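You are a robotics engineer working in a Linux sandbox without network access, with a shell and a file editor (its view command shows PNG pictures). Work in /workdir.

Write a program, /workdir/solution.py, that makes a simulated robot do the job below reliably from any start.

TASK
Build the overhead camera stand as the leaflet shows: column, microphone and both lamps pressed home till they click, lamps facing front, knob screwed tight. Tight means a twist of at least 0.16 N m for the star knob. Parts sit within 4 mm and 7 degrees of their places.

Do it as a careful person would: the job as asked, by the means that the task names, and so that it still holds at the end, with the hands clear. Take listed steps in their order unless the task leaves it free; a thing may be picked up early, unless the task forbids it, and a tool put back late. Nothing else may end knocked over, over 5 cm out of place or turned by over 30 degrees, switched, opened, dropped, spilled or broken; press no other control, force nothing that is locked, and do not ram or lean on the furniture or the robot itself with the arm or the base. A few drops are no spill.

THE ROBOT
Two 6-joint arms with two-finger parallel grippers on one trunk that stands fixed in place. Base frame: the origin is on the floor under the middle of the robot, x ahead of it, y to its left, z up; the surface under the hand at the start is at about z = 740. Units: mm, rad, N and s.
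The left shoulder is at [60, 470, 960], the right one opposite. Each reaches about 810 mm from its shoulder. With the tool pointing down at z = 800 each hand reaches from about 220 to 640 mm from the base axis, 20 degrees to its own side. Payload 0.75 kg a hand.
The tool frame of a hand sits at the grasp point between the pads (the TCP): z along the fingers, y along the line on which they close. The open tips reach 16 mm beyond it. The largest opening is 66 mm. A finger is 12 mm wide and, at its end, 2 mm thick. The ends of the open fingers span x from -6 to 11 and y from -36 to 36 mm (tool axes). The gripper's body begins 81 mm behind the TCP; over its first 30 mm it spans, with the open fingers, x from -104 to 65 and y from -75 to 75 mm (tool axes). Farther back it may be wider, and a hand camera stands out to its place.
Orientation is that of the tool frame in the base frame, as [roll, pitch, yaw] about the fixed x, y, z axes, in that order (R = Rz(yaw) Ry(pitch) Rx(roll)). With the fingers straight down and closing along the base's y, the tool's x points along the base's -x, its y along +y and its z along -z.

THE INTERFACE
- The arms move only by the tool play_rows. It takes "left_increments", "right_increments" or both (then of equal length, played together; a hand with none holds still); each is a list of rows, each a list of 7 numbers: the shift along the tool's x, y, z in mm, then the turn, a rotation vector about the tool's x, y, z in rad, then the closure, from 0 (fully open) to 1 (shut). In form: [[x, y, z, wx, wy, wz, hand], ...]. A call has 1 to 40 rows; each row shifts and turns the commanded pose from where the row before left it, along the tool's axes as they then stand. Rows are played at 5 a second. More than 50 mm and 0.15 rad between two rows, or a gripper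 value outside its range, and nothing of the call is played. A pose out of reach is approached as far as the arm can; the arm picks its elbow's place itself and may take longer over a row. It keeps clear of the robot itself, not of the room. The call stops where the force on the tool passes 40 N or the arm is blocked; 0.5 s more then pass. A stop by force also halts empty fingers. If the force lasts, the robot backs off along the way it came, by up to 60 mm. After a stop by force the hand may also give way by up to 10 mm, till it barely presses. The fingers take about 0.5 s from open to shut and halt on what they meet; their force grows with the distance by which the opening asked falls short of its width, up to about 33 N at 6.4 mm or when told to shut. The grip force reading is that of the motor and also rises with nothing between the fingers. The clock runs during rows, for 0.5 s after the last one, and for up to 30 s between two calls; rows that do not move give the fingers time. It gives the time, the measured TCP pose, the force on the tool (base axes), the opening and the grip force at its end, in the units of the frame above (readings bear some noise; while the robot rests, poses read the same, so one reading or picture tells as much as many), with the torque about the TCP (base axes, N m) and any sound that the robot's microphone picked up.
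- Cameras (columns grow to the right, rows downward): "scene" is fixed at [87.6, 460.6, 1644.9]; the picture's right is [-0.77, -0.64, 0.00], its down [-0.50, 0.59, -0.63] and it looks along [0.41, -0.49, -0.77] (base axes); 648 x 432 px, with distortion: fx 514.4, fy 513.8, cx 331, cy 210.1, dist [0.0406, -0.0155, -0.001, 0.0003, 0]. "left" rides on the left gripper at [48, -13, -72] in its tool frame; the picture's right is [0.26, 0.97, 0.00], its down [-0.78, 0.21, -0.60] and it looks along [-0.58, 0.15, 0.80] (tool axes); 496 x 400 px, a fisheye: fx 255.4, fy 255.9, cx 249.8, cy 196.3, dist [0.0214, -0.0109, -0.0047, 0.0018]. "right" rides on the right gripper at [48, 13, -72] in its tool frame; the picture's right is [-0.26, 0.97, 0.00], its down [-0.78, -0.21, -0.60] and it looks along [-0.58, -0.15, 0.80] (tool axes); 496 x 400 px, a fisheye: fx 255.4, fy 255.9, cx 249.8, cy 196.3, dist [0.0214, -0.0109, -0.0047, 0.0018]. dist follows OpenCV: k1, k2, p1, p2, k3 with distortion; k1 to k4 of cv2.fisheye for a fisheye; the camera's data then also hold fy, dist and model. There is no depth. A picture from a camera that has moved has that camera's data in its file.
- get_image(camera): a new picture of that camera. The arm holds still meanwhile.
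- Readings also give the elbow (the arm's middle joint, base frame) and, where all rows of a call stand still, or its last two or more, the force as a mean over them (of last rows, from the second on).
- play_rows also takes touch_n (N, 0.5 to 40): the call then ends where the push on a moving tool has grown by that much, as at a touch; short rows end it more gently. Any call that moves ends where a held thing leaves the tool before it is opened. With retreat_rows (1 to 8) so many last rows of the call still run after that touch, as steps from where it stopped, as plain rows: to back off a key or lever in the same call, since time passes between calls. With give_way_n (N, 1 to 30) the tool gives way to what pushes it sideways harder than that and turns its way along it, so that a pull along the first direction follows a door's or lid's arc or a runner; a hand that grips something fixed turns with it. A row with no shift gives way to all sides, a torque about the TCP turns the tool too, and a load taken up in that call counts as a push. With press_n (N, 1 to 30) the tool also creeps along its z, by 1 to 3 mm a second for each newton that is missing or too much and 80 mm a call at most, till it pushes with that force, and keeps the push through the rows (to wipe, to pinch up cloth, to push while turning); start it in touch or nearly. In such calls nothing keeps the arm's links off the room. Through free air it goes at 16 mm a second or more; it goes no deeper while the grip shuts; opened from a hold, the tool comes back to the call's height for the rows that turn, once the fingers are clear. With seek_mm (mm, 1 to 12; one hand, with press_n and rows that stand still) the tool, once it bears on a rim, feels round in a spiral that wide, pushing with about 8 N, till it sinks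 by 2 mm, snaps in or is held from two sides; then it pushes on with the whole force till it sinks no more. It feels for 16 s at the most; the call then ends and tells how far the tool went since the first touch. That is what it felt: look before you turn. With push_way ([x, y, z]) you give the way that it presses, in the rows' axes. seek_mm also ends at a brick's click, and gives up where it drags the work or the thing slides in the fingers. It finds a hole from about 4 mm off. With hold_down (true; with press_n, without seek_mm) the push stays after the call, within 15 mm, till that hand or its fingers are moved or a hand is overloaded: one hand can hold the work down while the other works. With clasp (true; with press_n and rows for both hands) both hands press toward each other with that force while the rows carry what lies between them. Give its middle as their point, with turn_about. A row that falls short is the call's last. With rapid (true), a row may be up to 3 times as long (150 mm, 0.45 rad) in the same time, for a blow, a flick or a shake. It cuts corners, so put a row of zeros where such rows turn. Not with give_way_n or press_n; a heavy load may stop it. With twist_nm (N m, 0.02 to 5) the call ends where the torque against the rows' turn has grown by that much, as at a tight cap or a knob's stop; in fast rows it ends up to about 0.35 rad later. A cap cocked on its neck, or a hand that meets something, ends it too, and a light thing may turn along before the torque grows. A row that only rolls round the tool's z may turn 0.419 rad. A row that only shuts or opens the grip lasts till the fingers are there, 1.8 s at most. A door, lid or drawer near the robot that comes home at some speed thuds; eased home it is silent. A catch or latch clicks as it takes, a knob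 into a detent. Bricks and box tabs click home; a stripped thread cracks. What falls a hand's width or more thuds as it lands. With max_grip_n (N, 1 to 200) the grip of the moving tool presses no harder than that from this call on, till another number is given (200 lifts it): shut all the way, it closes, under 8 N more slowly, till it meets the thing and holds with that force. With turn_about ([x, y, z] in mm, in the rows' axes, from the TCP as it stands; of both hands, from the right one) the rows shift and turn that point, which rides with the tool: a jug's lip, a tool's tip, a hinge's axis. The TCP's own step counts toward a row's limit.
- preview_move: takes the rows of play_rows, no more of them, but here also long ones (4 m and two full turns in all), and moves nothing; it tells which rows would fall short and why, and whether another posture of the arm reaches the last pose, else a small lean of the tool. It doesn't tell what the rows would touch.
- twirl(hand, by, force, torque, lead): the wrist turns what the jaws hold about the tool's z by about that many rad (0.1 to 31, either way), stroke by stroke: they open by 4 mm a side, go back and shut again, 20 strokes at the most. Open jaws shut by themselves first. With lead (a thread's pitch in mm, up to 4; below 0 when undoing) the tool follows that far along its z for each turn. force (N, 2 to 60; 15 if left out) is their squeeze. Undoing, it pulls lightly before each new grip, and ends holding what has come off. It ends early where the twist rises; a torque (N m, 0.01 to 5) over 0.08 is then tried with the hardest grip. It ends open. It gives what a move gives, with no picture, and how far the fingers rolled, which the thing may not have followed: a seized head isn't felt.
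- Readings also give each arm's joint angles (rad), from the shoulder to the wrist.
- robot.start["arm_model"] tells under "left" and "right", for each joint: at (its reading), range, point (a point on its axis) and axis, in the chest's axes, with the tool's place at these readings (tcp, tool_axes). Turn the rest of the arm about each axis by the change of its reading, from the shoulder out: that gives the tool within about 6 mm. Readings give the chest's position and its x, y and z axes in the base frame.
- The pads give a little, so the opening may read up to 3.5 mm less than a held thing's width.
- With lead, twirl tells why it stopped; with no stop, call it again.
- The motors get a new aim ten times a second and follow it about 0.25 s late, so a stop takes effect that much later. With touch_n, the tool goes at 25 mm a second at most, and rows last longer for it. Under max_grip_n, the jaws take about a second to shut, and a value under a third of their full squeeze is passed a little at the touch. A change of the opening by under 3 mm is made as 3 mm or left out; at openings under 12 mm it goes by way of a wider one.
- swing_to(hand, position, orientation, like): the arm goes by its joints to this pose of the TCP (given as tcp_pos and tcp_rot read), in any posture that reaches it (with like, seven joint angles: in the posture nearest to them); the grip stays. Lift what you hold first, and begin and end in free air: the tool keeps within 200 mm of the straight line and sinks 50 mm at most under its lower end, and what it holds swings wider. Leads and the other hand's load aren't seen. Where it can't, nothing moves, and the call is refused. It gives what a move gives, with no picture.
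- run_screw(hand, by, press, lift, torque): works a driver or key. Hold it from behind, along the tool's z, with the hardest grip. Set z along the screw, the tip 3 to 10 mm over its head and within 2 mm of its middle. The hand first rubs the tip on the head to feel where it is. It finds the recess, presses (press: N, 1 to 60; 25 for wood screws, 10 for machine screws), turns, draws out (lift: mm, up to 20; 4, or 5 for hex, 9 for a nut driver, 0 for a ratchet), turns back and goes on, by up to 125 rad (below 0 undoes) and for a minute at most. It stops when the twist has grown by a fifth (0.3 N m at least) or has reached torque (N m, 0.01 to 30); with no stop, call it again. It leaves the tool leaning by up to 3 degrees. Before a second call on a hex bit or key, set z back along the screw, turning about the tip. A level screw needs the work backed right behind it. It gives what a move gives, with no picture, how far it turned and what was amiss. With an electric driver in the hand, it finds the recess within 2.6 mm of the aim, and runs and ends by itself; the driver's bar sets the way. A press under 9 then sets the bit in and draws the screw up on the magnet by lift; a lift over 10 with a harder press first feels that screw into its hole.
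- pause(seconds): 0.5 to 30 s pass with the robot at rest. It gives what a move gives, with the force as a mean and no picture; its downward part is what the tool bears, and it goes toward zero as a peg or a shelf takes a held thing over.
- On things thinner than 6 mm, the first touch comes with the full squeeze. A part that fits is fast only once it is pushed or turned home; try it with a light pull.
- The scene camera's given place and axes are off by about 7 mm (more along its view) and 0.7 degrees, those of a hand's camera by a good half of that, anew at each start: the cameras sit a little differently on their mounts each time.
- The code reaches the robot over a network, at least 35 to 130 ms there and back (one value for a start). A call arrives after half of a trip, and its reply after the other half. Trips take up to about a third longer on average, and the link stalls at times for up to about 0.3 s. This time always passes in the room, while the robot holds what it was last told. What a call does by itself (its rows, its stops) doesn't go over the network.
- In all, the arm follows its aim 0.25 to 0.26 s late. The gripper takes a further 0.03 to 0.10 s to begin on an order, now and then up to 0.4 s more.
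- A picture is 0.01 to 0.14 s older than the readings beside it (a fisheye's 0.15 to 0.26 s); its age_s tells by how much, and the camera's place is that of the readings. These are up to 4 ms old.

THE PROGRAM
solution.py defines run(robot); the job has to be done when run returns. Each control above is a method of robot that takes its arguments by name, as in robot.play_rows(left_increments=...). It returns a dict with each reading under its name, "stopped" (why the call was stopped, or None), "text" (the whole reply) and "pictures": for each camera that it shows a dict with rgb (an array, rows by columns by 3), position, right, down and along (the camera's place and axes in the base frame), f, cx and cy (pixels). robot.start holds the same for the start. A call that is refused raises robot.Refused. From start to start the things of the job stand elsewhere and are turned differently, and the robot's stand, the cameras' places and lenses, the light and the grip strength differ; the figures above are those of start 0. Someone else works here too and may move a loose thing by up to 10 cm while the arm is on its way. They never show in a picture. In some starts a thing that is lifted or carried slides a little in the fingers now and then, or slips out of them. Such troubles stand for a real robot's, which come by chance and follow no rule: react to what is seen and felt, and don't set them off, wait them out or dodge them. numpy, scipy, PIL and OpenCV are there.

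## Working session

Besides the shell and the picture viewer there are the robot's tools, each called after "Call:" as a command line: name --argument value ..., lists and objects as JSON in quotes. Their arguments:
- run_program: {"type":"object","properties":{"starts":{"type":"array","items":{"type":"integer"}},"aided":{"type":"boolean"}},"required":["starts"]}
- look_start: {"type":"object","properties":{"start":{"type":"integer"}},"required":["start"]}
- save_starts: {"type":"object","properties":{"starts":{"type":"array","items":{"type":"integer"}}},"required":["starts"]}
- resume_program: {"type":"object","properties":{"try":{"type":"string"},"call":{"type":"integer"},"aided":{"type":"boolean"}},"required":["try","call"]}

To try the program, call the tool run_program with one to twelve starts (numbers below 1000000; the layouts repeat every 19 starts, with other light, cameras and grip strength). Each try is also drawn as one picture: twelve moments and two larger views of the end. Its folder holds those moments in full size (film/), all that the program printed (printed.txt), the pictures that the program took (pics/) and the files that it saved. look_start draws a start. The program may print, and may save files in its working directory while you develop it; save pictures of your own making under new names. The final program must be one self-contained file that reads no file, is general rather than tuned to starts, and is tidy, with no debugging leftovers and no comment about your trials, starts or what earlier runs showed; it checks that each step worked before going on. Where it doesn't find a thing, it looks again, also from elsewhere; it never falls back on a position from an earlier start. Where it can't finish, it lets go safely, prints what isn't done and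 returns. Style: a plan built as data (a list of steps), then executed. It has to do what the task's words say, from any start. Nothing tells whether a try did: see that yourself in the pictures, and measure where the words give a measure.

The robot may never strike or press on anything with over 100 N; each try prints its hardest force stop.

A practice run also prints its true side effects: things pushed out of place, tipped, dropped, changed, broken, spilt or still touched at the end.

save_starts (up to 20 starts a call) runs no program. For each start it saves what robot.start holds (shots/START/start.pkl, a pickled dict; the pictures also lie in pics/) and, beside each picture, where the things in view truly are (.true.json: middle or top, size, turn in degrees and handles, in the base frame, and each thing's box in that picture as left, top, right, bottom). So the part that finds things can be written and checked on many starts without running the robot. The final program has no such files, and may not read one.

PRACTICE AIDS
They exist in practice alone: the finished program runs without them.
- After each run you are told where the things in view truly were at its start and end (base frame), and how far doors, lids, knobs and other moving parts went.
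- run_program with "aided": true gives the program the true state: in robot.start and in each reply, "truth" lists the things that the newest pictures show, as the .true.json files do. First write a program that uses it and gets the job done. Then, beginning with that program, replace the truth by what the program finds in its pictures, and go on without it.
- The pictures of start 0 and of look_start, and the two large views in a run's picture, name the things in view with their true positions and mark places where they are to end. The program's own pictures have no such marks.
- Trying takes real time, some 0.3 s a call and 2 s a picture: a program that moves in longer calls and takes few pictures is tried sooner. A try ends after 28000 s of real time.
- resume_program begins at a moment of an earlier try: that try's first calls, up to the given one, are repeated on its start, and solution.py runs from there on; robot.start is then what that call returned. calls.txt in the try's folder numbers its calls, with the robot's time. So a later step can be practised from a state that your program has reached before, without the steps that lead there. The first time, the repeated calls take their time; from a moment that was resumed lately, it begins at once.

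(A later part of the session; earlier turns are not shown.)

```bash
cd /workdir && cat src/h_job.py
```

```text
# ---------------------------------------------------------------- looking and handling
SLIDES = spread(0.3, 0.3, 0.5, 0.5), np.r_[4, 1, 4, 0.04, 0.17, 0.04], np.r_[9, 1.5, 9, 0.1, 0.4, 0.1]
SHIFTS = spread(0.25, 0.05, 0.03, 0.15), spread(4, 0.3, 0.3, 3)


class Bench(Planner):
    """Both arms at work: looking, taking, setting down."""

    def __init__(self, robot):
        arms = [Arm(robot, side) for side in ('left', 'right')]
        self.boards = {arm.side: Thing(arm.side + ' board', 'board') for arm in arms}
        self.parts = {'base': Thing('base'), **{name: Thing(name, nest[0]) for name, nest in NESTS.items()}}
        super().__init__(arms, [*self.boards.values(), *self.parts.values()])
        self.base, self.busy = self.parts['base'], list(arms)

    def travel(self, arm, goal):
        """Go to a pose by a clear way, with the other arm out of the way."""
        for other in self.busy:
            if other is not arm:
                self.park(other)
        self.busy = [arm]
        self.go(arm, goal)

    def go(self, arm, goal):
        arm.resync()
        distance, angle = apart(goal, arm.T)
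        if not (arm.glide(goal) if distance < 20 and angle < 8 else arm.follow(self.way(arm, goal), rest=3)):
            raise Trouble(f'the {arm.side} arm was stopped')

    def park(self, arm):
        self.go(arm, pose((330, 500 * arm.outward, 1030), facing(0)))

    def snap(self, arm):
        view = arm.picture()
        mask_fingers(view)
        arm.cast = view.sort_colours(arm.cast)
        self.doubt(arm, np.full(6, 0.0012))
        return view

    def look(self, arm, *watched):
        """Take a picture and learn from all that is known in it. Its fits tell what was seen."""
        view = self.snap(arm)
        view.fits = {}
        near = [t for t in self.things if t.known and not isinstance(t.parent, Arm) and
                (t in watched or norm(t.middle - view.T[:3, 3]) < 260 + 1.2 * t.shape.size)]
        loose = sorted((t for t in near if t.root is not self.base), key=lambda t: -t.shape.size)
        for thing in loose:
            if thing not in watched:
                self.see(view, thing, least=0.45)
        self.track_stand(view, [t for t in near if t not in loose], watched)
        for thing in watched:
            if thing in loose:
                self.track(view, [thing], [partial(self.doubt, thing, sigma) for sigma in SHIFTS])
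        if arm.load:
            self.track(view, [arm.load], [partial(self.doubt, arm.load, sigma, arm.load.pivot) for sigma in SLIDES])
        return view

    def track(self, view, things, doubts):
        """Fit things, with more and more doubt of their poses until they fit well. Gives how well they do."""
        before, best = self.snapshot(), (-1.0, None, {})
        for doubt in doubts:
            doubt()
            fits = {t: fit for t in things for fit in [self.see(view, t)] if fit}
            counts = np.array([fit.count for fit in fits.values()])
            edges = counts @ [fit.edges * fit.good for fit in fits.values()] / max(counts.sum(), 1)
            if edges > best[0] + 0.06:
                best = edges, self.snapshot() if edges else before, fits
            self.restore(before)
            if not fits or edges > 0.72:
                break
        self.restore(best[1])
        self.aim(view)
        view.fits.update({t: fit for t, fit in best[2].items() if fit.good})
        return best[0]

    def track_stand(self, view, parts, watched):
        """Follow the stand by those of its parts that show best; a picture that belies it is marked."""
        def steady():
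            self.doubt(self.base, SHIFTS[0])
            for part in parts:
                if part.seated:
                    self.doubt(part, part.play / 10)

        def shaken():
            base = self.base.T
            self.put(self.base, flat(*base[:2, 3], TABLE, yaw_of(base)), SHIFTS[1])
            for part in parts:
                if part.seated:
                    self.put(part, part.parent.T @ part.home, part.play, part.parent)

        self.aim(view)
        counts = {t: view.marks(t.shape, t.T, view.in_line(t.shape, t.T, self.bodies(t))).weight.sum() for t in parts}
        shown = sorted((t for t in parts if counts[t] > 25), key=lambda t: -counts[t] * (1 + (t is self.base)))
        shown = [t for i, t in enumerate(shown) if i < 4 or t in watched]
        edges = self.track(view, shown, [steady, shaken])
        view.belied = sum(counts[t] for t in shown) > 200 and edges < 0.25

    def look_at(self, point, distance, *watched, arms=None, unlike=()):
        arms = arms or [arm for arm in self.arms if not arm.load]
        arm, T = self.viewpoint(np.array(point, float), distance, arms, unlike)
        if arm is None:
            return []
        self.travel(arm, T)
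        arm.grip(WIDEST)
        return [self.look(arm, *watched)]

    def gauge_fingers(self, arm):
        """Learn how the camera sits on the hand, from the outline of the fingers."""
        for _ in range(3):
            view = arm.picture()
            shape, cover = fingers_shape(arm.width, arm.mount), self.cover(view, arm)
            fit = max((view.align(shape, arm.T, cover, seed=seed) for seed in range(5)), key=lambda f: f.edges)
            if fit.edges > 0.9:
                break
            self.go(arm, nudged(arm.T, np.r_[15, 0, 0, 0, 0, 0.25]))
        self.learn(view, arm, fit)

    def find_board(self, arm):
        board = self.boards[arm.side]
        for x, y in ((450, 270), (420, 380), (440, 160), (560, 300), (330, 280)):
            spot = np.array([x, y * arm.outward, TABLE])
            self.travel(arm, self.viewpoint(spot, 350, [arm])[1])
            if arm.cast is None:
                self.gauge_fingers(arm)
            view = self.snap(arm)
            before = self.snapshot()
            if self.find(board, [view.silhouette()], spot[:2], 200):
                board.local = board.local @ flat(0, 0, 0, 90 * round((-90 - yaw_of(board.T)) / 90))
                self.doubt(arm, np.full(6, 0.006))
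                self.doubt(board, spread(3, 0, 0, 1))
                fit = self.see(view, board)
                if fit and fit.good and fit.edges > 0.7 and fit.share > 0.6:
                    return view
                self.restore(before)
        raise Trouble(f'the {board.name} is not to be seen')

    def survey(self):
        """Find the boards, the base and the parts."""
        views = []
        for arm in self.arms[::-1]:
            views.append(self.find_board(arm))
            board = self.boards[arm.side]
            if arm.side == 'right':
                self.leaflet = board.T[0, 3] + 135
            for x, y in ((110, 130), (-120, 130), (-20, -170)):
                views += self.look_at(board.T[:3, 3] + [x, y * arm.outward, 0], 330, arms=[arm])
            if not self.base.known:
                self.find(self.base, views[-4:], (500, 0), 250)
        for name, (_, side, nest) in NESTS.items():
            board, part = self.boards[side], self.parts[name]
            part.place = carry(board.T, nest)
            self.choose(part, views, [board.T @ pose(nest)], 0.4, board, spread(1.5, 0.7, 0.7, 2))
        for name, (_, side, _) in NESTS.items():
            if not self.parts[name].known:
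                self.find(self.parts[name], views, self.boards[side].T[:2, 3], 215)
        for part in self.parts.values():
            if not part.known:
                self.search(part)
        behind = [carry(t.T, t.shape.skin)[:, 0].max() + 10 for t in self.things if t.T[1, 3] < 0]
        self.leaflet = max([self.leaflet, *behind])

    def search(self, part):
        """Look for a part, first round its last place and then all over the bench."""
        place, views = part.middle[:2] if part.known else part.place[:2], []
        part.home = None
        for _ in range(2):
            views += self.look_at([*place, TABLE + BOARD], 300, unlike=[v.T for v in views])
        if self.find(part, views, place, 150):
            return
        spots = [np.array([x, y]) for x in (300, 450, 600) for y in range(-520, 521, 173)]
        for spot in sorted(spots, key=lambda spot: norm(spot - place)):
            views += self.look_at([*spot, TABLE], 330)
            if self.find(part, views[-4:], spot, 170):
                return
        raise Trouble(f'the {part.name} is not to be found')

    def take(self, part, plan):
        """Grip a part as a plan says, made anew after each look at it. Gives the move that was chosen."""
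        if any(arm.load for arm in self.arms):
            raise Trouble('a hand is not free')
        seen = False
        for _ in range(8):
            if not part.known:
                self.search(part)
            move = plan()
            if move is None:
                self.search(part)
                raise Trouble(f'the {part.name} cannot be gripped')
            arm, T = move.arm, move.lying @ move.hold.tool
            distance, angle = apart(backed(T, STAND_OFF), arm.T)
            if seen and distance < 14 and angle < 12:
                if self.close_on(part, move):
                    return move
                seen = False
            else:
                self.travel(arm, backed(T, STAND_OFF))
                arm.grip(WIDEST)
                seen = part in self.look(arm, part).fits
            if not seen:
                self.search(part)
        raise Trouble(f'the {part.name} could not be taken')

    def close_on(self, part, move):
        arm, hold = move.arm, move.hold
        part.local = part.local @ inv(part.T) @ move.lying
        arm.grip(move.opening)
        arm.settle(backed(part.T @ hold.tool, 22), 3.0)
        if part not in self.look(arm, part).fits:
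            arm.shift(backed(arm.T, 25))
            return False
        arm.settle(part.T @ hold.tool, 2.2, PAD, step=7)
        local = inv(arm.T) @ part.T
        arm.grip(0.0)
        if not -5 < arm.width - hold.width < 3:
            arm.grip(move.opening)
            arm.shift(backed(arm.T, STAND_OFF))
            return False
        if part is not self.base:
            centre, across = carry(local, hold.centre), local[:3, :3] @ hold.tool[:3, 1]
            if hold.round:
                across = unit(EY - local[1, 2] * local[:3, 2])
            R = rot(np.cross(across, EY)) @ local[:3, :3]
            part.parent, part.local, part.pivot = arm, pose(centre * [1, 0, 1] - R @ hold.centre, R), hold.centre
            self.forget(part, np.full(6, 1e-3))
            self.doubt(part, np.r_[1.2, 0.6, 1.2, np.radians([1, 2.5, 1])], part.pivot)
            arm.load, part.home = part, None
        return True

    def let_go(self, arm):
        """Open the fingers, draw back, and open them wide if there is room."""
        part, width = arm.load, arm.width
        arm.relax()
        if part:
            self.put(part, part.T, spread(1.5, 2, 1.5, 3))
            arm.load, part.pivot = None, np.zeros(3)
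        arm.grip(min(width + 11, WIDEST))
        arm.shift(backed(arm.T, 32))
        self.widen(arm)

    def widen(self, arm):
        for opening in (WIDEST, 50.0, 30.0):
            if opening > arm.opening and self.room(arm, opening, [arm.T], self.bodies()) > 5:
                arm.grip(opening)

    def set_down(self, arm, rest):
        part = arm.load
        self.travel(arm, raised(rest, 20) @ inv(part.local))
        self.look(arm, part)
        arm.glide(raised(rest, -2) @ inv(part.local), step=5, free=False)
        self.let_go(arm)
        self.look(arm, part)

    def recover(self):
        """After trouble, get both hands empty and into free air."""
        for arm in self.arms:
            part = arm.load
            if part and arm.empty:
                part.place, part.parent, part.local, part.pivot, arm.load = part.middle, None, None, np.zeros(3), None
            elif part and self.clearance(carry(part.T, part.shape.skin), self.bodies(part)) < 0:
                self.let_go(arm)
            elif part:
                self.set_down(arm, self.plan_rest(arm))
            if not arm.load and self.room(arm, arm.width, [arm.T], self.bodies()) < 12:
                self.let_go(arm)
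```

```bash
cd /workdir && cat src/i_job.py
```

```text
# ---------------------------------------------------------------- the job
class Seat:
    """A part's place on its carrier. Heights count from there: at `over` the part is clear of the carrier, at
    `entry` it meets the rim of the fit, at `rest` it bears before it is pressed or screwed, and from `fall`
    it may be let slide where the hand can't follow. Its play is in mm, degrees of tilt and degrees of turn."""

    def __init__(self, carrier, place, over, entry, rest=0.0, fall=0, play=(0.5, 1.0, 2.0)):
        self.carrier, self.place = carrier, np.array(place, float)
        self.over, self.entry, self.rest, self.falls = over, entry, rest, range(0, fall + 1, 6)
        self.inside = max(entry - 4.5, (entry + rest) / 2)
        self.play = spread(play[0], 0.7, *play[1:])

    def on(self, carrier, height=0.0, aside=(0, 0)):
        return carrier.T @ pose(self.place + (*aside, height))

    def miss(self, carrier, part):
        return carry(inv(self.on(carrier)), part.T[:3, 3])


SEATS = {
    'battery': Seat('base', (50, -45, 18), 15, 15, play=(1.0, 1.0, 2.5)),
    'column': Seat('base', (0, 20, 18), 34, 34, 1.0, play=(0.2, 0.3, 0.4)),
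    'short spacer': Seat('column', (0, 0, 34), 126, 112, fall=42),
    'lamp bar': Seat('column', (0, 0, 56), 104, 90, fall=24, play=(0.5, 1.8, 2.2)),
    'left lamp': Seat('lamp bar', (-78, 0, 12), 8, 8, 1.5),
    'right lamp': Seat('lamp bar', (78, 0, 12), 8, 8, 1.5),
    'long spacer': Seat('column', (0, 0, 82), 78, 64, fall=12),
    'boom': Seat('column', (0, 0, 122), 38, 24, play=(0.5, 1.8, 2.2)),
    'knob': Seat('column', (0, 0, 148), 12, 12, 7.6),
    'counterweight': Seat('boom', (0, 59.5, 12), 17.5, 17.5),
    'microphone': Seat('boom', (0, -55.3, 12), 8, 8, 1.5),
    'camera': Seat('boom', (0, -113, 4), 23, 12, play=(1.2, 1.0, 2.0)),
}

# For each kind that clicks home: the height at which the fingertips press it, and their opening.
PRESSES = {'column': (146, 11.0), 'lamp': (36, 0.0), 'microphone': (45, 6.0)}
ASIDES = (0, 0), (0, 0), (2.5, 0), (-2.5, 0), (0, 2.5), (0, -2.5), (3, 3), (-3, -3), (3, -3), (-3, 3)
TIGHT, PITCH, STROKE = 0.25, 1.25, 2.1

PLAN = [
    ('find', 'base'),
    ('site', 'base'),
    ('fit', 'battery'),
    ('fit', 'column'),
    ('press', 'column'),
    ('fit', 'short spacer'),
    ('fit', 'lamp bar'),
    ('fit', 'left lamp'),
    ('press', 'left lamp'),
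    ('fit', 'right lamp'),
    ('press', 'right lamp'),
    ('fit', 'long spacer'),
    ('fit', 'boom'),
    ('fit', 'knob'),
    ('tighten', 'knob'),
    ('fit', 'counterweight'),
    ('fit', 'microphone'),
    ('press', 'microphone'),
    ('fit', 'camera'),
]


class Job(Bench):

    def execute(self, plan):
        """Do the steps in their order, each with a few tries. Gives those that are left undone."""
        for done, (action, name) in enumerate(plan):
            for _ in range(5):
                if self.attempt(getattr(self, 'do_' + action), self.parts[name]):
                    break
                self.attempt(self.recover)
            else:
                return plan[done:]
        return []

    def attempt(self, action, *arguments):
        try:
            action(*arguments)
        except (Trouble, ValueError) as trouble:
            print('Trouble:', trouble)
            return False
        return True

    def do_find(self, _):
        self.survey()

    def stand_cost(self, T):
        """How badly the base would stand at a pose: the knob needs an upright hand, and the parts need room."""
        socket = carry(T, SEATS['column'].place)[:2]
        near, far = sorted(norm(socket - arm.shoulder[:2]) for arm in self.arms)
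        skin = self.base.shape.skin
        rim = carry(T, skin[(skin[:, 2] == 16) & (np.abs(skin[:, :2]) > [79, 69]).any(1)])
        room = min(shape.distance(carry(inv(U), rim)).min() for shape, U in self.bodies(self.base))
        edge = self.boards['right'].T[0, 3] - 195 - rim[:, 0].min()
        faults = np.array([(near - 532) / 12, (far - 590) / 45, (28 - room) / 12, edge / 8])
        return (np.maximum(faults, 0) ** 2).sum() + 50 * (room < 4)

    def better_site(self):
        """The next shift that brings the base to a better place, or None."""
        here = self.base.T
        ways = [np.array([x, y, 0.0]) for x in range(24, -241, -12) for y in range(-120, 121, 12)]
        costs = [self.stand_cost(shifted(here, way)) + norm(way * [1, 2.5, 0]) / 250 for way in ways]
        way = ways[int(np.argmin(costs))]
        return way * min(1.0, 80 / norm(way)) if self.stand_cost(here) > min(costs) + 0.4 else None

    def plan_drag(self):
        base, way, options = self.base, self.better_site(), []
        ways = holds('base', base.T) if way is not None else []
        for arm, hold in product(self.arms, ways):
            T = base.T @ hold.tool
            cost = strain(arm, T, backed(T, STAND_OFF), shifted(T, way))
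            if np.isfinite(cost):
                extra, opening = self.rate_pick(arm, base, base.T, hold, self.bodies())
                weak = 4 * (abs(T[:3, 1] @ unit(way)) < 0.7) + 3 * (hold.cost > 0.3)
                cost += extra + weak + 0.1 * np.abs(arm.solve(T) - arm.joints).sum()
                options.append(SimpleNamespace(cost=cost, arm=arm, lying=base.T, hold=hold, opening=opening,
                                               way=way * min(1.0, (40 if weak else 80) / norm(way))))
        return min((o for o in options if np.isfinite(o.cost)), key=lambda o: o.cost, default=None)

    def do_site(self, base):
        """Draw the base by its socket to where both arms can work on it."""
        for _ in range(8):
            if self.better_site() is None:
                return
            move = self.take(base, self.plan_drag)
            arm = move.arm
            local = inv(arm.T) @ base.T
            arm.glide(shifted(arm.T, move.way), free=False, push=arm.give(7 * unit(move.way)))
            moved = arm.T @ local
            self.put(base, flat(*moved[:2, 3], TABLE, yaw_of(moved)), spread(5, 0.3, 0.1, 4))
            self.let_go(arm)
            if base not in self.look(arm, base).fits:
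                self.search(base)

    def do_fit(self, part):
        """Take a part, if need be by way of a rest on the table, and put it in its seat."""
        seat = SEATS[part.name]
        carrier = self.parts[seat.carrier]

        def threaded():
            miss = seat.miss(carrier, part)
            return norm(miss[:2]) < 6 and -5 < miss[2] < seat.over + 5 and tilt_of(part.T) < 15

        def plan():
            seats = [seat.on(carrier) @ twin for twin in twins(part.kind)]
            if threaded():
                seats = [min(seats, key=lambda T: apart(T, part.T)[1])]
            move = self.plan_move(part, part.T, seats, seat.over + 12, seat.falls)
            return move or self.plan_detour(part, seats, seat.over + 12, seat.falls)

        for arm in self.arms:
            arm.heard = ''
        for _ in range(4):
            if part.seated:
                return
            move = self.take(part, plan)
            arm = move.arm
            if not threaded():
                arm.glide(raised(arm.T, LIFT), step=8, free=False)
            self.look(arm, part)
            if apart(move.seat, seat.on(carrier))[0] > 30:
                self.set_down(arm, move.seat)
                continue
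            twin = min(twins(part.kind), key=lambda twin: apart(carrier.T @ twin, move.seat)[1])
            Fitting(self, arm, seat, twin).run(threaded())
            top = max(seat.miss(carrier, part)[2], seat.rest) + 4
            self.let_go(arm)
            self.confirm(part, arm, np.arange(seat.rest, top, 5))
        raise Trouble(f'the {part.name} could not be fitted')

    def confirm(self, part, arm, heights):
        """See that a part is in its seat, at the first of some heights; if not, see where it is."""
        seat = SEATS[part.name]
        carrier = self.parts[seat.carrier]
        loose = np.maximum(seat.play, spread(1.2, 2.2, 1.2, 2))
        self.put(part, seat.on(carrier, heights[0]), loose, carrier)
        part.home, views = None, [self.look(arm, carrier)]
        for _ in range(3):
            guesses = [seat.on(carrier, height) for height in heights]
            if self.choose(part, views, guesses, 0.25 if part.kind in ('column', 'knob') else 0.42, carrier, loose):
                miss, angle = seat.miss(carrier, part), apart(part.T, carrier.T)[1]
                if norm(miss[:2]) < 4 and abs(miss[2] - heights[0]) < 4.5 and angle < 7:
                    part.home, part.play = pose(seat.place + heights[0] * EZ), seat.play
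                    if part.kind not in ('lamp bar', 'boom'):
                        self.put(part, carrier.T @ part.home, part.play, carrier)
                    return
                if len(views) > 1:
                    raise Trouble(f'the {part.name} is not down in its seat')
            views += self.look_at(part.middle, 190, carrier, unlike=[view.T for view in views])
        self.search(part)
        raise Trouble(f'the {part.name} has left its seat')

    def reach_over(self, part, point, height, leans, opening):
        """Bring a point of a hand above a part, look, and give the arm and the tool's pose in the part's axes."""
        turns = [facing(heading, lean) for heading in range(-180, 180, 10) for lean in leans]
        poses = np.array([pose(carry(part.T, height * EZ) - R @ point, R) for R in turns])
        arm, T = self.best_pose(poses, opening, self.arms, self.bodies(part), 28)
        if arm is None:
            raise Trouble(f'the {part.name} is out of reach')
        hold = inv(part.T) @ T
        self.travel(arm, raised(T, 28))
        self.widen(arm)
        if self.look(arm, part).belied:
            self.search(self.base)
            raise Trouble('the stand has moved')
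        arm.grip(opening)
        return arm, hold

    def clicked(self):
        return any(sound in arm.heard for arm in self.arms for sound in ('snap', 'click'))

    def do_press(self, part):
        """Push a part home with the fingertips until it clicks."""
        if not part.seated:
            self.do_fit(part)
        top, opening = PRESSES[part.kind]
        for _ in range(3):
            if self.clicked():
                return
            arm, hold = self.reach_over(part, TIP, top, range(0, 41, 5), opening)
            arm.settle(raised(part.T @ hold, 6), 1.5, TIP, step=6)
            touch = arm.solve(part.T @ hold)
            give = arm.give(-EZ)
            for forces in ((0, 0, 0, 4, 8, 12), (15, 18, 21), (24, 27, 29), (32, 35, 38, 41)):
                if not arm.follow([touch + give * force for force in forces], free=False) or self.clicked():
                    break
            arm.relax()
            arm.shift(raised(arm.T, 28))
            self.widen(arm)
            self.confirm(part, arm, [0.0])
        if not self.clicked():
            print(f'The {part.name} is down in its seat, but no click was heard.')

    def do_tighten(self, knob):
        """Spin the knob down with a light grip, then twist it tight; a second twist must not move it on."""
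        if not knob.seated:
            self.do_fit(knob)
        seat, spin = SEATS['knob'], True
        for _ in range(8):
            arm, hold = self.reach_over(knob, TIP * EZ, 12, [0], 46.0)
            arm.settle(knob.T @ hold, 1.5, step=6)
            tight = False
            if spin:
                spin = not self.spin(arm)
            else:
                reply = arm.call('twirl', hand=arm.side, by=3.0, force=20.0, torque=TIGHT, lead=PITCH)
                arm.read(reply)
                arm.lose_aim()
                tips = carry(inv(seat.on(knob.parent)), carry(arm.T, TIP))[2]
                tight = 'twist' in arm.stopped and tips > 2
                spin = 'twist' not in arm.stopped
            arm.shift(raised(arm.T, 28))
            self.widen(arm)
            knob.home, knob.play = pose(seat.place + 2 * EZ), spread(0.5, 2.5, 0.5, 1)
            self.put(knob, knob.parent.T @ knob.home, knob.play, knob.parent)
            self.look(arm, knob, self.parts['boom'])
            if tight:
                return self.confirm(knob, arm, [0.0, 5.0])
        raise Trouble('the knob does not come tight')

    def spin(self, arm):
        """Turn what is between the fingers by some strokes. Tells whether it has begun to bind."""
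        opening, bound = arm.opening, False
        for _ in range(5):
            arm.roll(-STROKE, 0.4)
            arm.grip(0.0, max_grip_n=10.0)
            bound = not arm.roll(STROKE, 0.3, twist_nm=0.1)
            arm.grip(opening, max_grip_n=200.0)
            if bound:
                break
        return bound

    def clear_off(self):
        for arm in self.arms:
            self.attempt(self.park, arm)


class Fitting:
    """The way of one held part into its seat."""

    def __init__(self, bench, arm, seat, twin):
        self.bench, self.arm, self.seat, self.twin = bench, arm, seat, twin
        self.part, self.carrier = arm.load, bench.parts[seat.carrier]

    def tool(self, height, aside=(0, 0)):
        return self.seat.on(self.carrier, height, aside) @ self.twin @ inv(self.part.local)

    @property
    def miss(self):
        return self.seat.miss(self.carrier, self.part)

    def look(self):
        return self.bench.look(self.arm, self.part, self.carrier)

    def run(self, threaded):
        arm, seat = self.arm, self.seat
        if not threaded:
            self.come_over()
        for tries, aside in enumerate(ASIDES):
            if self.miss[2] > seat.inside:
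                if self.miss[2] < seat.entry + 3 and not self.rise():
                    return
                self.line_up(aside)
                arm.glide(self.tool(seat.entry + 3, aside), self.tool(max(seat.entry - 8, seat.rest - 3), aside),
                          step=3, free=False)
            depth = self.depth()
            self.sink(depth)
            self.look()
            if self.miss[2] < seat.inside and (self.miss[2] < depth + 5 or tries > 1):
                return
        arm.shift(raised(arm.T, seat.over + 12 - self.miss[2]))
        raise Trouble(f'the {self.part.name} would not go in')

    def come_over(self):
        for _ in range(3):
            self.bench.travel(self.arm, self.tool(self.seat.over + 12))
            if not self.look().belied:
                return
            self.bench.search(self.bench.base)
        raise Trouble('the stand is not where it is looked for')

    def rise(self):
        """Lift the part off the rim. Tells whether it comes, as it doesn't once a thread has it."""
        height = self.miss[2]
        self.arm.glide(raised(self.arm.T, 7), step=4, free=False)
        return self.seat.rest < 5 or self.miss[2] > height + 2.5

    def line_up(self, aside):
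        for _ in range(3):
            self.arm.glide(self.tool(self.seat.entry + 5, aside), step=6)
            self.look()
            if norm(self.miss[:2] - aside) < 2.5 and apart(self.tool(0), self.arm.T)[1] < 2:
                break

    def depth(self):
        """The height down to which the hand can take the part."""
        bench, seat = self.bench, self.seat
        return seat.rest + bench.rate_release(self.arm, self.tool(0), self.arm.width, seat.falls,
                                              bench.bodies(self.part))[1]

    def sink(self, depth):
        """Lower the part along the line that it has found, and stir where it sticks."""
        arm, seat, stirs = self.arm, self.seat, 0
        stuck = self.miss[2] > seat.inside - 1
        for _ in range(12):
            height = self.miss[2]
            if height < min(depth + 2.5, seat.inside - 1) or stuck and stirs == 2:
                break
            if stuck:
                arm.stir(self.part.local[:3, 3], 1.6 + 0.5 * stirs, 5.0)
                stuck = self.miss[2] > min(height - 3, seat.inside - 1)
                stirs = stirs + 1 if stuck else 0
            else:
                goal = max(height - (10 if height > seat.entry - 12 else 30), depth - 2)
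                arm.glide(self.tool(goal, self.miss[:2]), step=6, free=False)
                stuck = self.miss[2] > goal + 5
        arm.relax()


def run(robot):
    job = Job(robot)
    undone = job.execute(PLAN)
    job.clear_off()
    print('Not done: ' + ', '.join(f'{action} the {name}' for action, name in undone) if undone else 'All is done.')
```

```bash
cd /workdir && cat src/x_dev.py exp/fake.py exp/smoke.py exp/mkstate.py exp/sub.py dev.sh build.sh nt.sh
```

```text
# ---------------------------------------------------------------- development only
import pickle, time, traceback, os, sys
np.set_printoptions(precision=1, suppress=True, linewidth=200)
ROBOT, JOB, DRAW = None, None, True


class Logged:
    def __init__(self, robot):
        self.robot, self.start, self.Refused, self.n, self.last = robot, robot.start, robot.Refused, 0, robot.start
        self.f = open('log.pk', 'wb')
        pickle.dump(('start', None, robot.start), self.f)

    def __getattr__(self, name):
        if name.startswith('__'):

        def call(**k):
            o = getattr(self.robot, name)(**k)
            self.n += 1
            self.last = dict(self.last, **o)
            pickle.dump((name, k, o), self.f)
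            self.f.flush()
            extra = [l[:230] for l in o['text'].split('\n') if not l.startswith(('clock', 'left', 'right_', 'right j', 'chest', 'taken', 'truth', 'stops so'))]
            if extra:
                note('   <', name, *extra)
            return o
        return call


def note(*a):
    head = f"[{ROBOT.n} {ROBOT.last.get('clock', 0):.0f}s]" if ROBOT else ''
    with open('notes.txt', 'a') as f:
        print(head, *[np.round(b, 2) if isinstance(b, (float, np.floating)) else b for b in a], file=f)


def six(T):
    return f'{T[:3, 3]} t{tilt_of(T):.1f} y{yaw_of(T):.1f}'


def overlay(v, bodies, zoom=1.5):
    im = (255 * (v.rgb[..., ::-1] / 255.) ** .7).astype(np.uint8)
    im = cv2.resize(im, None, fx=zoom, fy=zoom, interpolation=cv2.INTER_CUBIC)
    for i, (s, T) in enumerate(bodies):
        for u in v.marks(s, T, v.in_line(s, T, bodies[:i] + bodies[i + 1:]), 6).uv:
            cv2.circle(im, tuple(np.rint((u + .5) * zoom * 4 - 2).astype(int)), 2, (0, 255, 0), -1, cv2.LINE_AA, 2)
    return cv2.rotate(im, cv2.ROTATE_180)


def hook(cls, name, before=None, after=None):
    old = getattr(cls, name)

    def new(self, *a, **k):
        if before:
            before(self, *a, **k)
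        r = old(self, *a, **k)
        if after:
            after(self, r, *a, **k)
        return r
    setattr(cls, name, new)


def dump_state(job, start):
    def ref(x):
        if isinstance(x, Arm): return ('@arm', x.side)
        if isinstance(x, Thing): return ('@thing', x.name)
        if type(x) is list: return [ref(y) for y in x]
        return x
    skip = ('robot', 'shape', 'slot', 'things', 'arms', 'parts', 'boards', 'base')
    plain = lambda o: {k: ref(v) for k, v in vars(o).items() if k not in skip}
    start = {k: v for k, v in start.items() if k not in ('text', 'truth')}
    start['text'] = ''
    start['pictures'] = {k: dict(v, rgb=np.zeros((8, 8, 3), np.uint8)) for k, v in start['pictures'].items()}
    return dict(start=start, job=plain(job), arms=[plain(a) for a in job.arms], things=[plain(t) for t in job.things])


def load_state(robot):
    import base64, zlib
    st = pickle.loads(zlib.decompress(base64.b64decode(STATE)))
    job = Job(SimpleNamespace(start=st['start']))
    def deref(x):
        if type(x) is tuple and x and isinstance(x[0], str) and x[0] == '@arm': return next(a for a in job.arms if a.side == x[1])
        if type(x) is tuple and x and isinstance(x[0], str) and x[0] == '@thing': return next(t for t in job.things if t.name == x[1])
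        if type(x) is list: return [deref(y) for y in x]
        return x
    for o, d in [(job, st['job']), *zip(job.arms, st['arms']), *zip(job.things, st['things'])]:
        vars(o).update({k: deref(v) for k, v in d.items()})
    for o in [job, *job.arms]:
        o.robot = robot
    robot.first = st['start']
    return job


TRUE = {'base': 'camera stand base', 'battery': 'battery pack', 'boom': 'camera boom', 'camera': 'small camera', 'column': 'square column', 'lamp': 'little lamp', 'knob': 'star knob'}
CUR = [None]


def truth_of(t):
    return min([x for x in ROBOT.last.get('truth') or [] if x['name'] == TRUE.get(t.kind, t.kind)], key=lambda x: norm(x['centre'] - t.middle), default=None)


def after_look(job, v, arm, *w):
    out = [f'stand {v.edges:.2f}' + ' BELIED' * bool(v.belied)] if v.edges else ['BELIED'] if v.belied else []
    for t in dict.fromkeys([*w, *[arm.load] * bool(arm.load)]):
        f = v.fits.get(t)
        s = f'{t.name} ' + (f'{f.edges:.2f}*{f.agree:.2f} s{f.surprise:.0f}' if f else 'NONE')
        if t.name == CUR[0] and t.name in SEATS:
            c = job.parts[SEATS[t.name].carrier]
            rel = inv(SEATS[t.name].on(c)) @ t.T
            if norm(rel[:2, 3]) < 25:
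                s += f' miss{rel[:3, 3]} t{tilt_of(rel):.1f} y{wrap(yaw_of(rel), 360 / (HABITS[t.kind][0] or 360)):.1f}'
                a, b = truth_of(t), truth_of(c)
                if a and b:
                    s += f" ERR{(t.middle - c.middle - np.array(a['centre']) + b['centre']) @ c.T[:3, :3]} tt{a['tilt']}/{b['tilt']}"
            if t is arm.load:
                s += f' h{carry(t.local, t.pivot)}'
        out.append(s)
    note('look', arm.side[0], '; '.join(out))
    if DRAW:
        cv2.imwrite(f'v{ROBOT.n:04d}.jpg', overlay(v, job.bodies()), [1, 88])


def show_move(job, m, part, *a, **k):
    P, S = m.lying @ m.hold.tool, getattr(m, 'seat', m.lying) @ m.hold.tool
    note('took', part.name, m.arm.side, f'cost {m.cost:.1f} w{m.hold.width} c{m.hold.centre} open{m.opening} lean {180 - tilt_of(P):.0f}/{180 - tilt_of(S):.0f} read w{m.arm.width}', six(m.lying))


def after_follow(arm, r, path, free=True, **k):
    if not free or not r:
        T, f = arm.chain(path[-1])[0], sys._getframe(2)
        while f.f_code.co_name in ('glide', 'new'):
            f = f.f_back
        if f.f_code.co_name != 'shift' or not r:
            fit = FIT[0] if FIT[0] and FIT[0].part is arm.load else None
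            note('  ', f.f_code.co_name, 'short', gap(T, arm.T)[:3], 'F', np.array(ROBOT.last.get(arm.side + '_mean force', ROBOT.last[arm.side + '_wrist_force'])), *(['miss', fit.miss] if fit else []))


def after_roll(arm, r, *a, **k):
    if k:
        knob = truth_of(JOB.parts['knob'])
        note('   roll', r, f'q6 {arm.q[5]:.2f} w{arm.width}', arm.T[:3, 3], ROBOT.last[arm.side + '_ft_torque'], ROBOT.last[arm.side + '_wrist_force'], knob and (knob['centre'], knob['yaw']))


def before_attempt(job, action, *a):
    global JOB
    JOB = job
    name = action.__name__
    note('==', name, *[getattr(p, 'name', '') for p in a if isinstance(p, Thing)], f'cpu {time.process_time():.0f}')
    if name.startswith('do_'):
        CUR[0] = a[0].name
        job.step = name[3:], a[0].name
        pickle.dump(dump_state(job, ROBOT.first), open(f'state{ROBOT.n:04d}.pk', 'wb'))


def loud(job, action, *a):
    before_attempt(job, action, *a)
    try:
        action(*a)
    except (Trouble, ValueError) as trouble:
        note('TROUBLE', trouble, traceback.format_exc() if isinstance(trouble, ValueError) else '')
        print('Trouble:', CUR[0], str(trouble)[:60])
        return False
    return True


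FIT = [None]
Job.attempt = loud
hook(Bench, 'track', after=lambda j, r, v, things, d: setattr(v, 'edges', getattr(v, 'edges', r)) if d[0].__class__ is not partial else None)
hook(Bench, 'look', after=after_look)
hook(Bench, 'take', after=show_move)
hook(Arm, 'follow', after=after_follow)
hook(Arm, 'roll', after=after_roll)
hook(Fitting, 'run', before=lambda f, t: FIT.__setitem__(0, f))
hook(Belief, 'choose', after=lambda j, r, t, *a, **k: note('  choose', t.name, float(r), (six(t.T) if t.root is not j.base or t is j.base else f'at{SEATS[t.name].miss(t.parent, t)} t{tilt_of(t.local):.1f} y{yaw_of(t.local):.1f}') if r else ''))
hook(Bench, 'search', before=lambda j, p, *a: note('SEARCH', p.name))
hook(Bench, 'survey', after=lambda j, r: note('offsets', *[a.offset * 1000 for a in j.arms], *[gap(a.mount, a.bracket)[:3] for a in j.arms], 'leaflet', j.leaflet))
hook(Job, 'do_site', after=lambda j, r, b: note('base at', six(j.base.T), j.stand_cost(j.base.T)))
plain_run = run


def run(robot):
    global ROBOT
    ROBOT = Logged(robot)
    ROBOT.first = robot.start
    try:
        if 'STATE' in globals():
            job = load_state(ROBOT)
            print('undone', job.execute(PLAN[PLAN.index(job.step):][:STEPS]))
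            job.clear_off()
        else:
            plain_run(ROBOT)
        note('END')
    except Exception as e:
        note(traceback.format_exc())
        print('CRASH', CUR[0], repr(e)[:150])
from lib import *
exec(src('a_geom','b_shape','c_arm','d_view','e_parts','f_world','g_plan','h_job','i_job'))
np.set_printoptions(precision=1,suppress=True,linewidth=200)
KIND={'camera stand base':'base','battery pack':'battery','camera boom':'boom','small camera':'camera','square column':'column','little lamp':'lamp','star knob':'knob','boom parts board':'right','column parts board':'left','short spacer':0,'long spacer':0,'lamp bar':0,'counterweight':0,'microphone':0}
def layout(s):
    D={}
    L=[t for f in glob.glob(f'/workdir/shots/{s}/**/*.true.json',recursive=True) for j in [json.load(open(f))] for t in (j if isinstance(j,list) else j.get('things',j.get('truth')))]
    for r in glob.glob('/workdir/runs/008_*'):
        if int(r.split('start')[-1])%19==s and s in(1,10): L+=[t for n,k,o in load(r+'/log.pk') for t in o.get('truth',[])]
    for t in L:
        if t['name'] in KIND: D[KIND[t['name']] or t['name']]=t
    return D
class Fake:
    class Refused(Exception): pass
    def __init__(s,n):
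        s.start=pickle.load(open(f'/workdir/shots/{n}/start.pkl','rb')); s.r=dict(s.start); s.rows=s.calls=0; s.w=0; s.rolls=0
        s.arms={a:Arm(s,a) for a in('left','right')}; s.T={a:s.arms[a].T for a in s.arms}
    def play_rows(s,**k):
        s.calls+=1; s.r['stopped']=None
        for a,arm in s.arms.items():
            for r in k.get(a+'_increments',[]):
                assert norm(r[:3])<=50 and (norm(r[3:6])<=0.15 or norm(r[:5])==0 and abs(r[5])<0.419),r
                s.rows+=1; s.T[a]=s.T[a]@pose(r[:3],rot(r[3:6])); s.r[a+'_grip_width']=max(66*(1-r[6]),s.w)
            s.r[a+'_tcp_pos']=s.T[a][:3,3]; s.r[a+'_tcp_rot']=Rotation.from_matrix(s.T[a][:3,:3]).as_euler('xyz')
            s.r[a+'_joint angles']=np.insert(arm.solve(s.T[a])*np.where([1,0,0,1,0,1],-arm.outward,1),2,0)
        if 'twist_nm' in k:
            s.rolls+=1
            if s.rolls>8: s.r['stopped']='twist'
        s.r['heard']='snap' if s.pressing else ''; json.dumps(k); return s.r
    pressing=False
    def swing_to(s,**k): json.dumps(k); return dict(s.r,stopped=None)
    def twirl(s,**k): return dict(s.r,stopped='twist')
Arm.lead=lambda s,q,sense:np.zeros(6)
Arm.give=lambda s,f:np.zeros(6)
class Dry(Job):
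    def survey(s):
        D=layout(s.n)
        if 'left' not in D: D['left']=dict(centre=[D['right']['centre'][0]+30,D['right']['centre'][1]+520,0],yaw=-90)
        for k,b in s.boards.items(): s.put(b,flat(*D[k]['centre'][:2],740,D[k]['yaw']),np.ones(6))
        s.put(s.base,flat(*D['base']['centre'][:2],740,D['base']['yaw']),np.ones(6))
        for n,(kind,side,nest) in NESTS.items():
            T=s.boards[side].T@pose(nest); t=D.get(kind); p=s.parts[n]
            if t and kind in('battery','knob','counterweight','short spacer','long spacer','microphone'):
                R=turn(EZ,t['yaw'] if not 30<t['tilt']<50 else 0)@turn(EX,t['tilt']); T=pose(t['centre']-R@p.shape.bounds.mean(0),R)
                if t['tilt']>5: T=shifted(T,EZ*(s.floor(np.array([t['centre']],float))[0]-carry(T,p.shape.skin)[:,2].min()))
            s.put(p,T,np.ones(6))
        s.leaflet=max([s.boards['right'].T[0,3]+135]+[carry(t.T,t.shape.skin)[:,0].max()+10 for t in s.things if t.T[1,3]<0])
        for a in s.arms: s.park(a)
        if s.mod: s.mod(s)
        s.out+=f' {s.base.T[:2,3]}'
    def do_site(s,b): super().do_site(b); s.out+=f'->{s.base.T[:2,3]} c{s.stand_cost(s.base.T):.1f}'
    def do_press(s,p): s.robot.pressing=True; super().do_press(p); s.robot.pressing=False
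    def look(s,arm,*w): s.looks+=1; return SimpleNamespace(fits={t:1 for t in s.things},belied=False,T=arm.T)
    def choose(s,*a): return 1
    def search(s,p): pass
    def attempt(s,f,*a):
        f(*a); return True
    def way(s,arm,goal):
        path=super().way(arm,goal); pts=hand_points(round(arm.width),arm.outward); B=s.bodies(arm.load)
        if arm.load: pts=np.vstack([pts,carry(arm.load.local,arm.load.shape.skin)])
        c=min(s.clearance(carry(arm.chain(q)[0],pts),B) for q in path)
        if c<4: s.out+=f'<{c:.0f}>'
        return path
    def close_on(s,part,move):
        s.robot.w=move.hold.width; r=super().close_on(part,move)
        P,S=move.lying@move.hold.tool,getattr(move,'seat',move.lying)@move.hold.tool
        sg=lambda T:(180-tilt_of(T))*(-1 if T[2,0]>0 else 1)
        s.out+=f' {part.name[:2]+part.name.split()[-1][:2]*(" " in part.name)}:{move.arm.side[0].upper()}{move.cost:.0f}({sg(P):.0f},{sg(S):.0f})'+(f'w{move.hold.width:.0f}' if part.kind in('microphone','boom','lamp bar') else '')
        return r
    def set_down(s,*a): s.out+='DETOUR'; super().set_down(*a)
    def let_go(s,*a): super().let_go(*a); s.robot.w=0
_d=Fitting.depth
def depth(f):
    d=_d(f)
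    if d>f.seat.rest: f.bench.out+=f'f{d:.0f}'
    return d
Fitting.depth=depth
def dry(n,mod=None,plan=PLAN):
    t0=time.time(); r=Fake(n); j=Dry(r); j.n=n; j.looks=0; j.out=''; j.robot=r; j.mod=mod
    try: j.execute(plan); j.clear_off()
    except Exception as e:
        j.out+=' FAIL '+repr(e)
        if not isinstance(e,Trouble): import traceback; traceback.print_exc()
    print(n,f'{time.time()-t0:.0f}s r{r.rows} c{r.calls} l{j.looks}',j.out,flush=True); return j
if __name__=='__main__':
    for n in map(int,sys.argv[1:]): dry(n)
"""smoke.py RUN CALL: run solution.py against a robot that always repeats logged replies (catches crashes early)."""
import sys,os,runpy; sys.path.insert(0,'/workdir/exp')
from lib import *
L=load(sys.argv[1]); n=int(sys.argv[2]); os.makedirs('/workdir/tmp/smoke',exist_ok=True); os.chdir('/workdir/tmp/smoke'); os.system('rm -f *')
class Stop(BaseException): pass
class R:
    class Refused(Exception): pass
    start=L[n][2]; k=0
    def __getattr__(s,name):
        def call(**k):
            R.k+=1
            if R.k>int(sys.argv[3]): raise Stop()
            import json; json.dumps(k)
            return next(o for m,kk,o in L[n::-1] if (m=='get_image')==(name=='get_image') and (name!='get_image' or kk==k))
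        return call
try: runpy.run_path('/workdir/solution.py')['run'](R())
except Stop: pass
os.system('tail -n 4 notes.txt | cut -c1-200')
"""mkstate.py RUN CALL -> src/y_state.py (state of the job at that call, for resume_program)"""
import sys,os,base64,zlib; sys.path.insert(0,'/workdir/exp')
from replay import *
run,n=sys.argv[1],int(sys.argv[2])
f=f'/workdir/runs/{run}/state{n:04d}.pk'
if os.path.exists(f): st=pickle.load(open(f,'rb'))
else:
    ns,job,L=replay(run,n)
    ns['ROBOT']=None
    code=open('/workdir/src/x_dev.py').read(); exec(code[code.index('def dump_state'):code.index('def load_state')],ns)
    st=ns['dump_state'](job,L[0][2])
open('/workdir/src/y_state.py','w').write('\nSTATE = '+repr(base64.b64encode(zlib.compress(pickle.dumps(st))).decode())+'\n')
print('state of',run,n,len(pickle.dumps(st)))
def sub(p,*pairs):
    p='/workdir/src/'+p+'.py'; s=open(p).read()
    for a,b in zip(pairs[::2],pairs[1::2]):
        assert a in s,(p,a)
        s=s.replace(a,b)
    open(p,'w').write(s)
#!/bin/bash
cd /workdir; ./build.sh solution.py a_geom b_shape c_arm d_view e_parts f_world g_plan h_job i_job x_dev "$@"; mkdir -p vers; cp solution.py vers/$(printf %03d $((10#$(ls runs | tail -1 | cut -c1-3)+1))).py
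#!/bin/bash
# build.sh OUT parts...
out=$1; shift; cd /workdir; for p in "$@"; do cat src/$p.py; done > $out; python3 -m py_compile $out && wc -l $out
#!/bin/bash
# nt.sh RUN FROM TO : compact notes between two patterns
sed -n "/$2/,/$3/p" /workdir/runs/$1/notes.txt | sed -E 's/base [0-9.*]+ sh[0-9.]+ s[0-9]+;? ?//; s/ sh[0-9.]+ s([0-9]+)/ s\1/g; s/\[ +/[/g; s/  +/ /g; s/ [0-9]+s\]/]/; s/ \(the readings are from.*//; s/hand(\[[^]]*\]).*/h\1/' | cut -c1-${4:-190}
```

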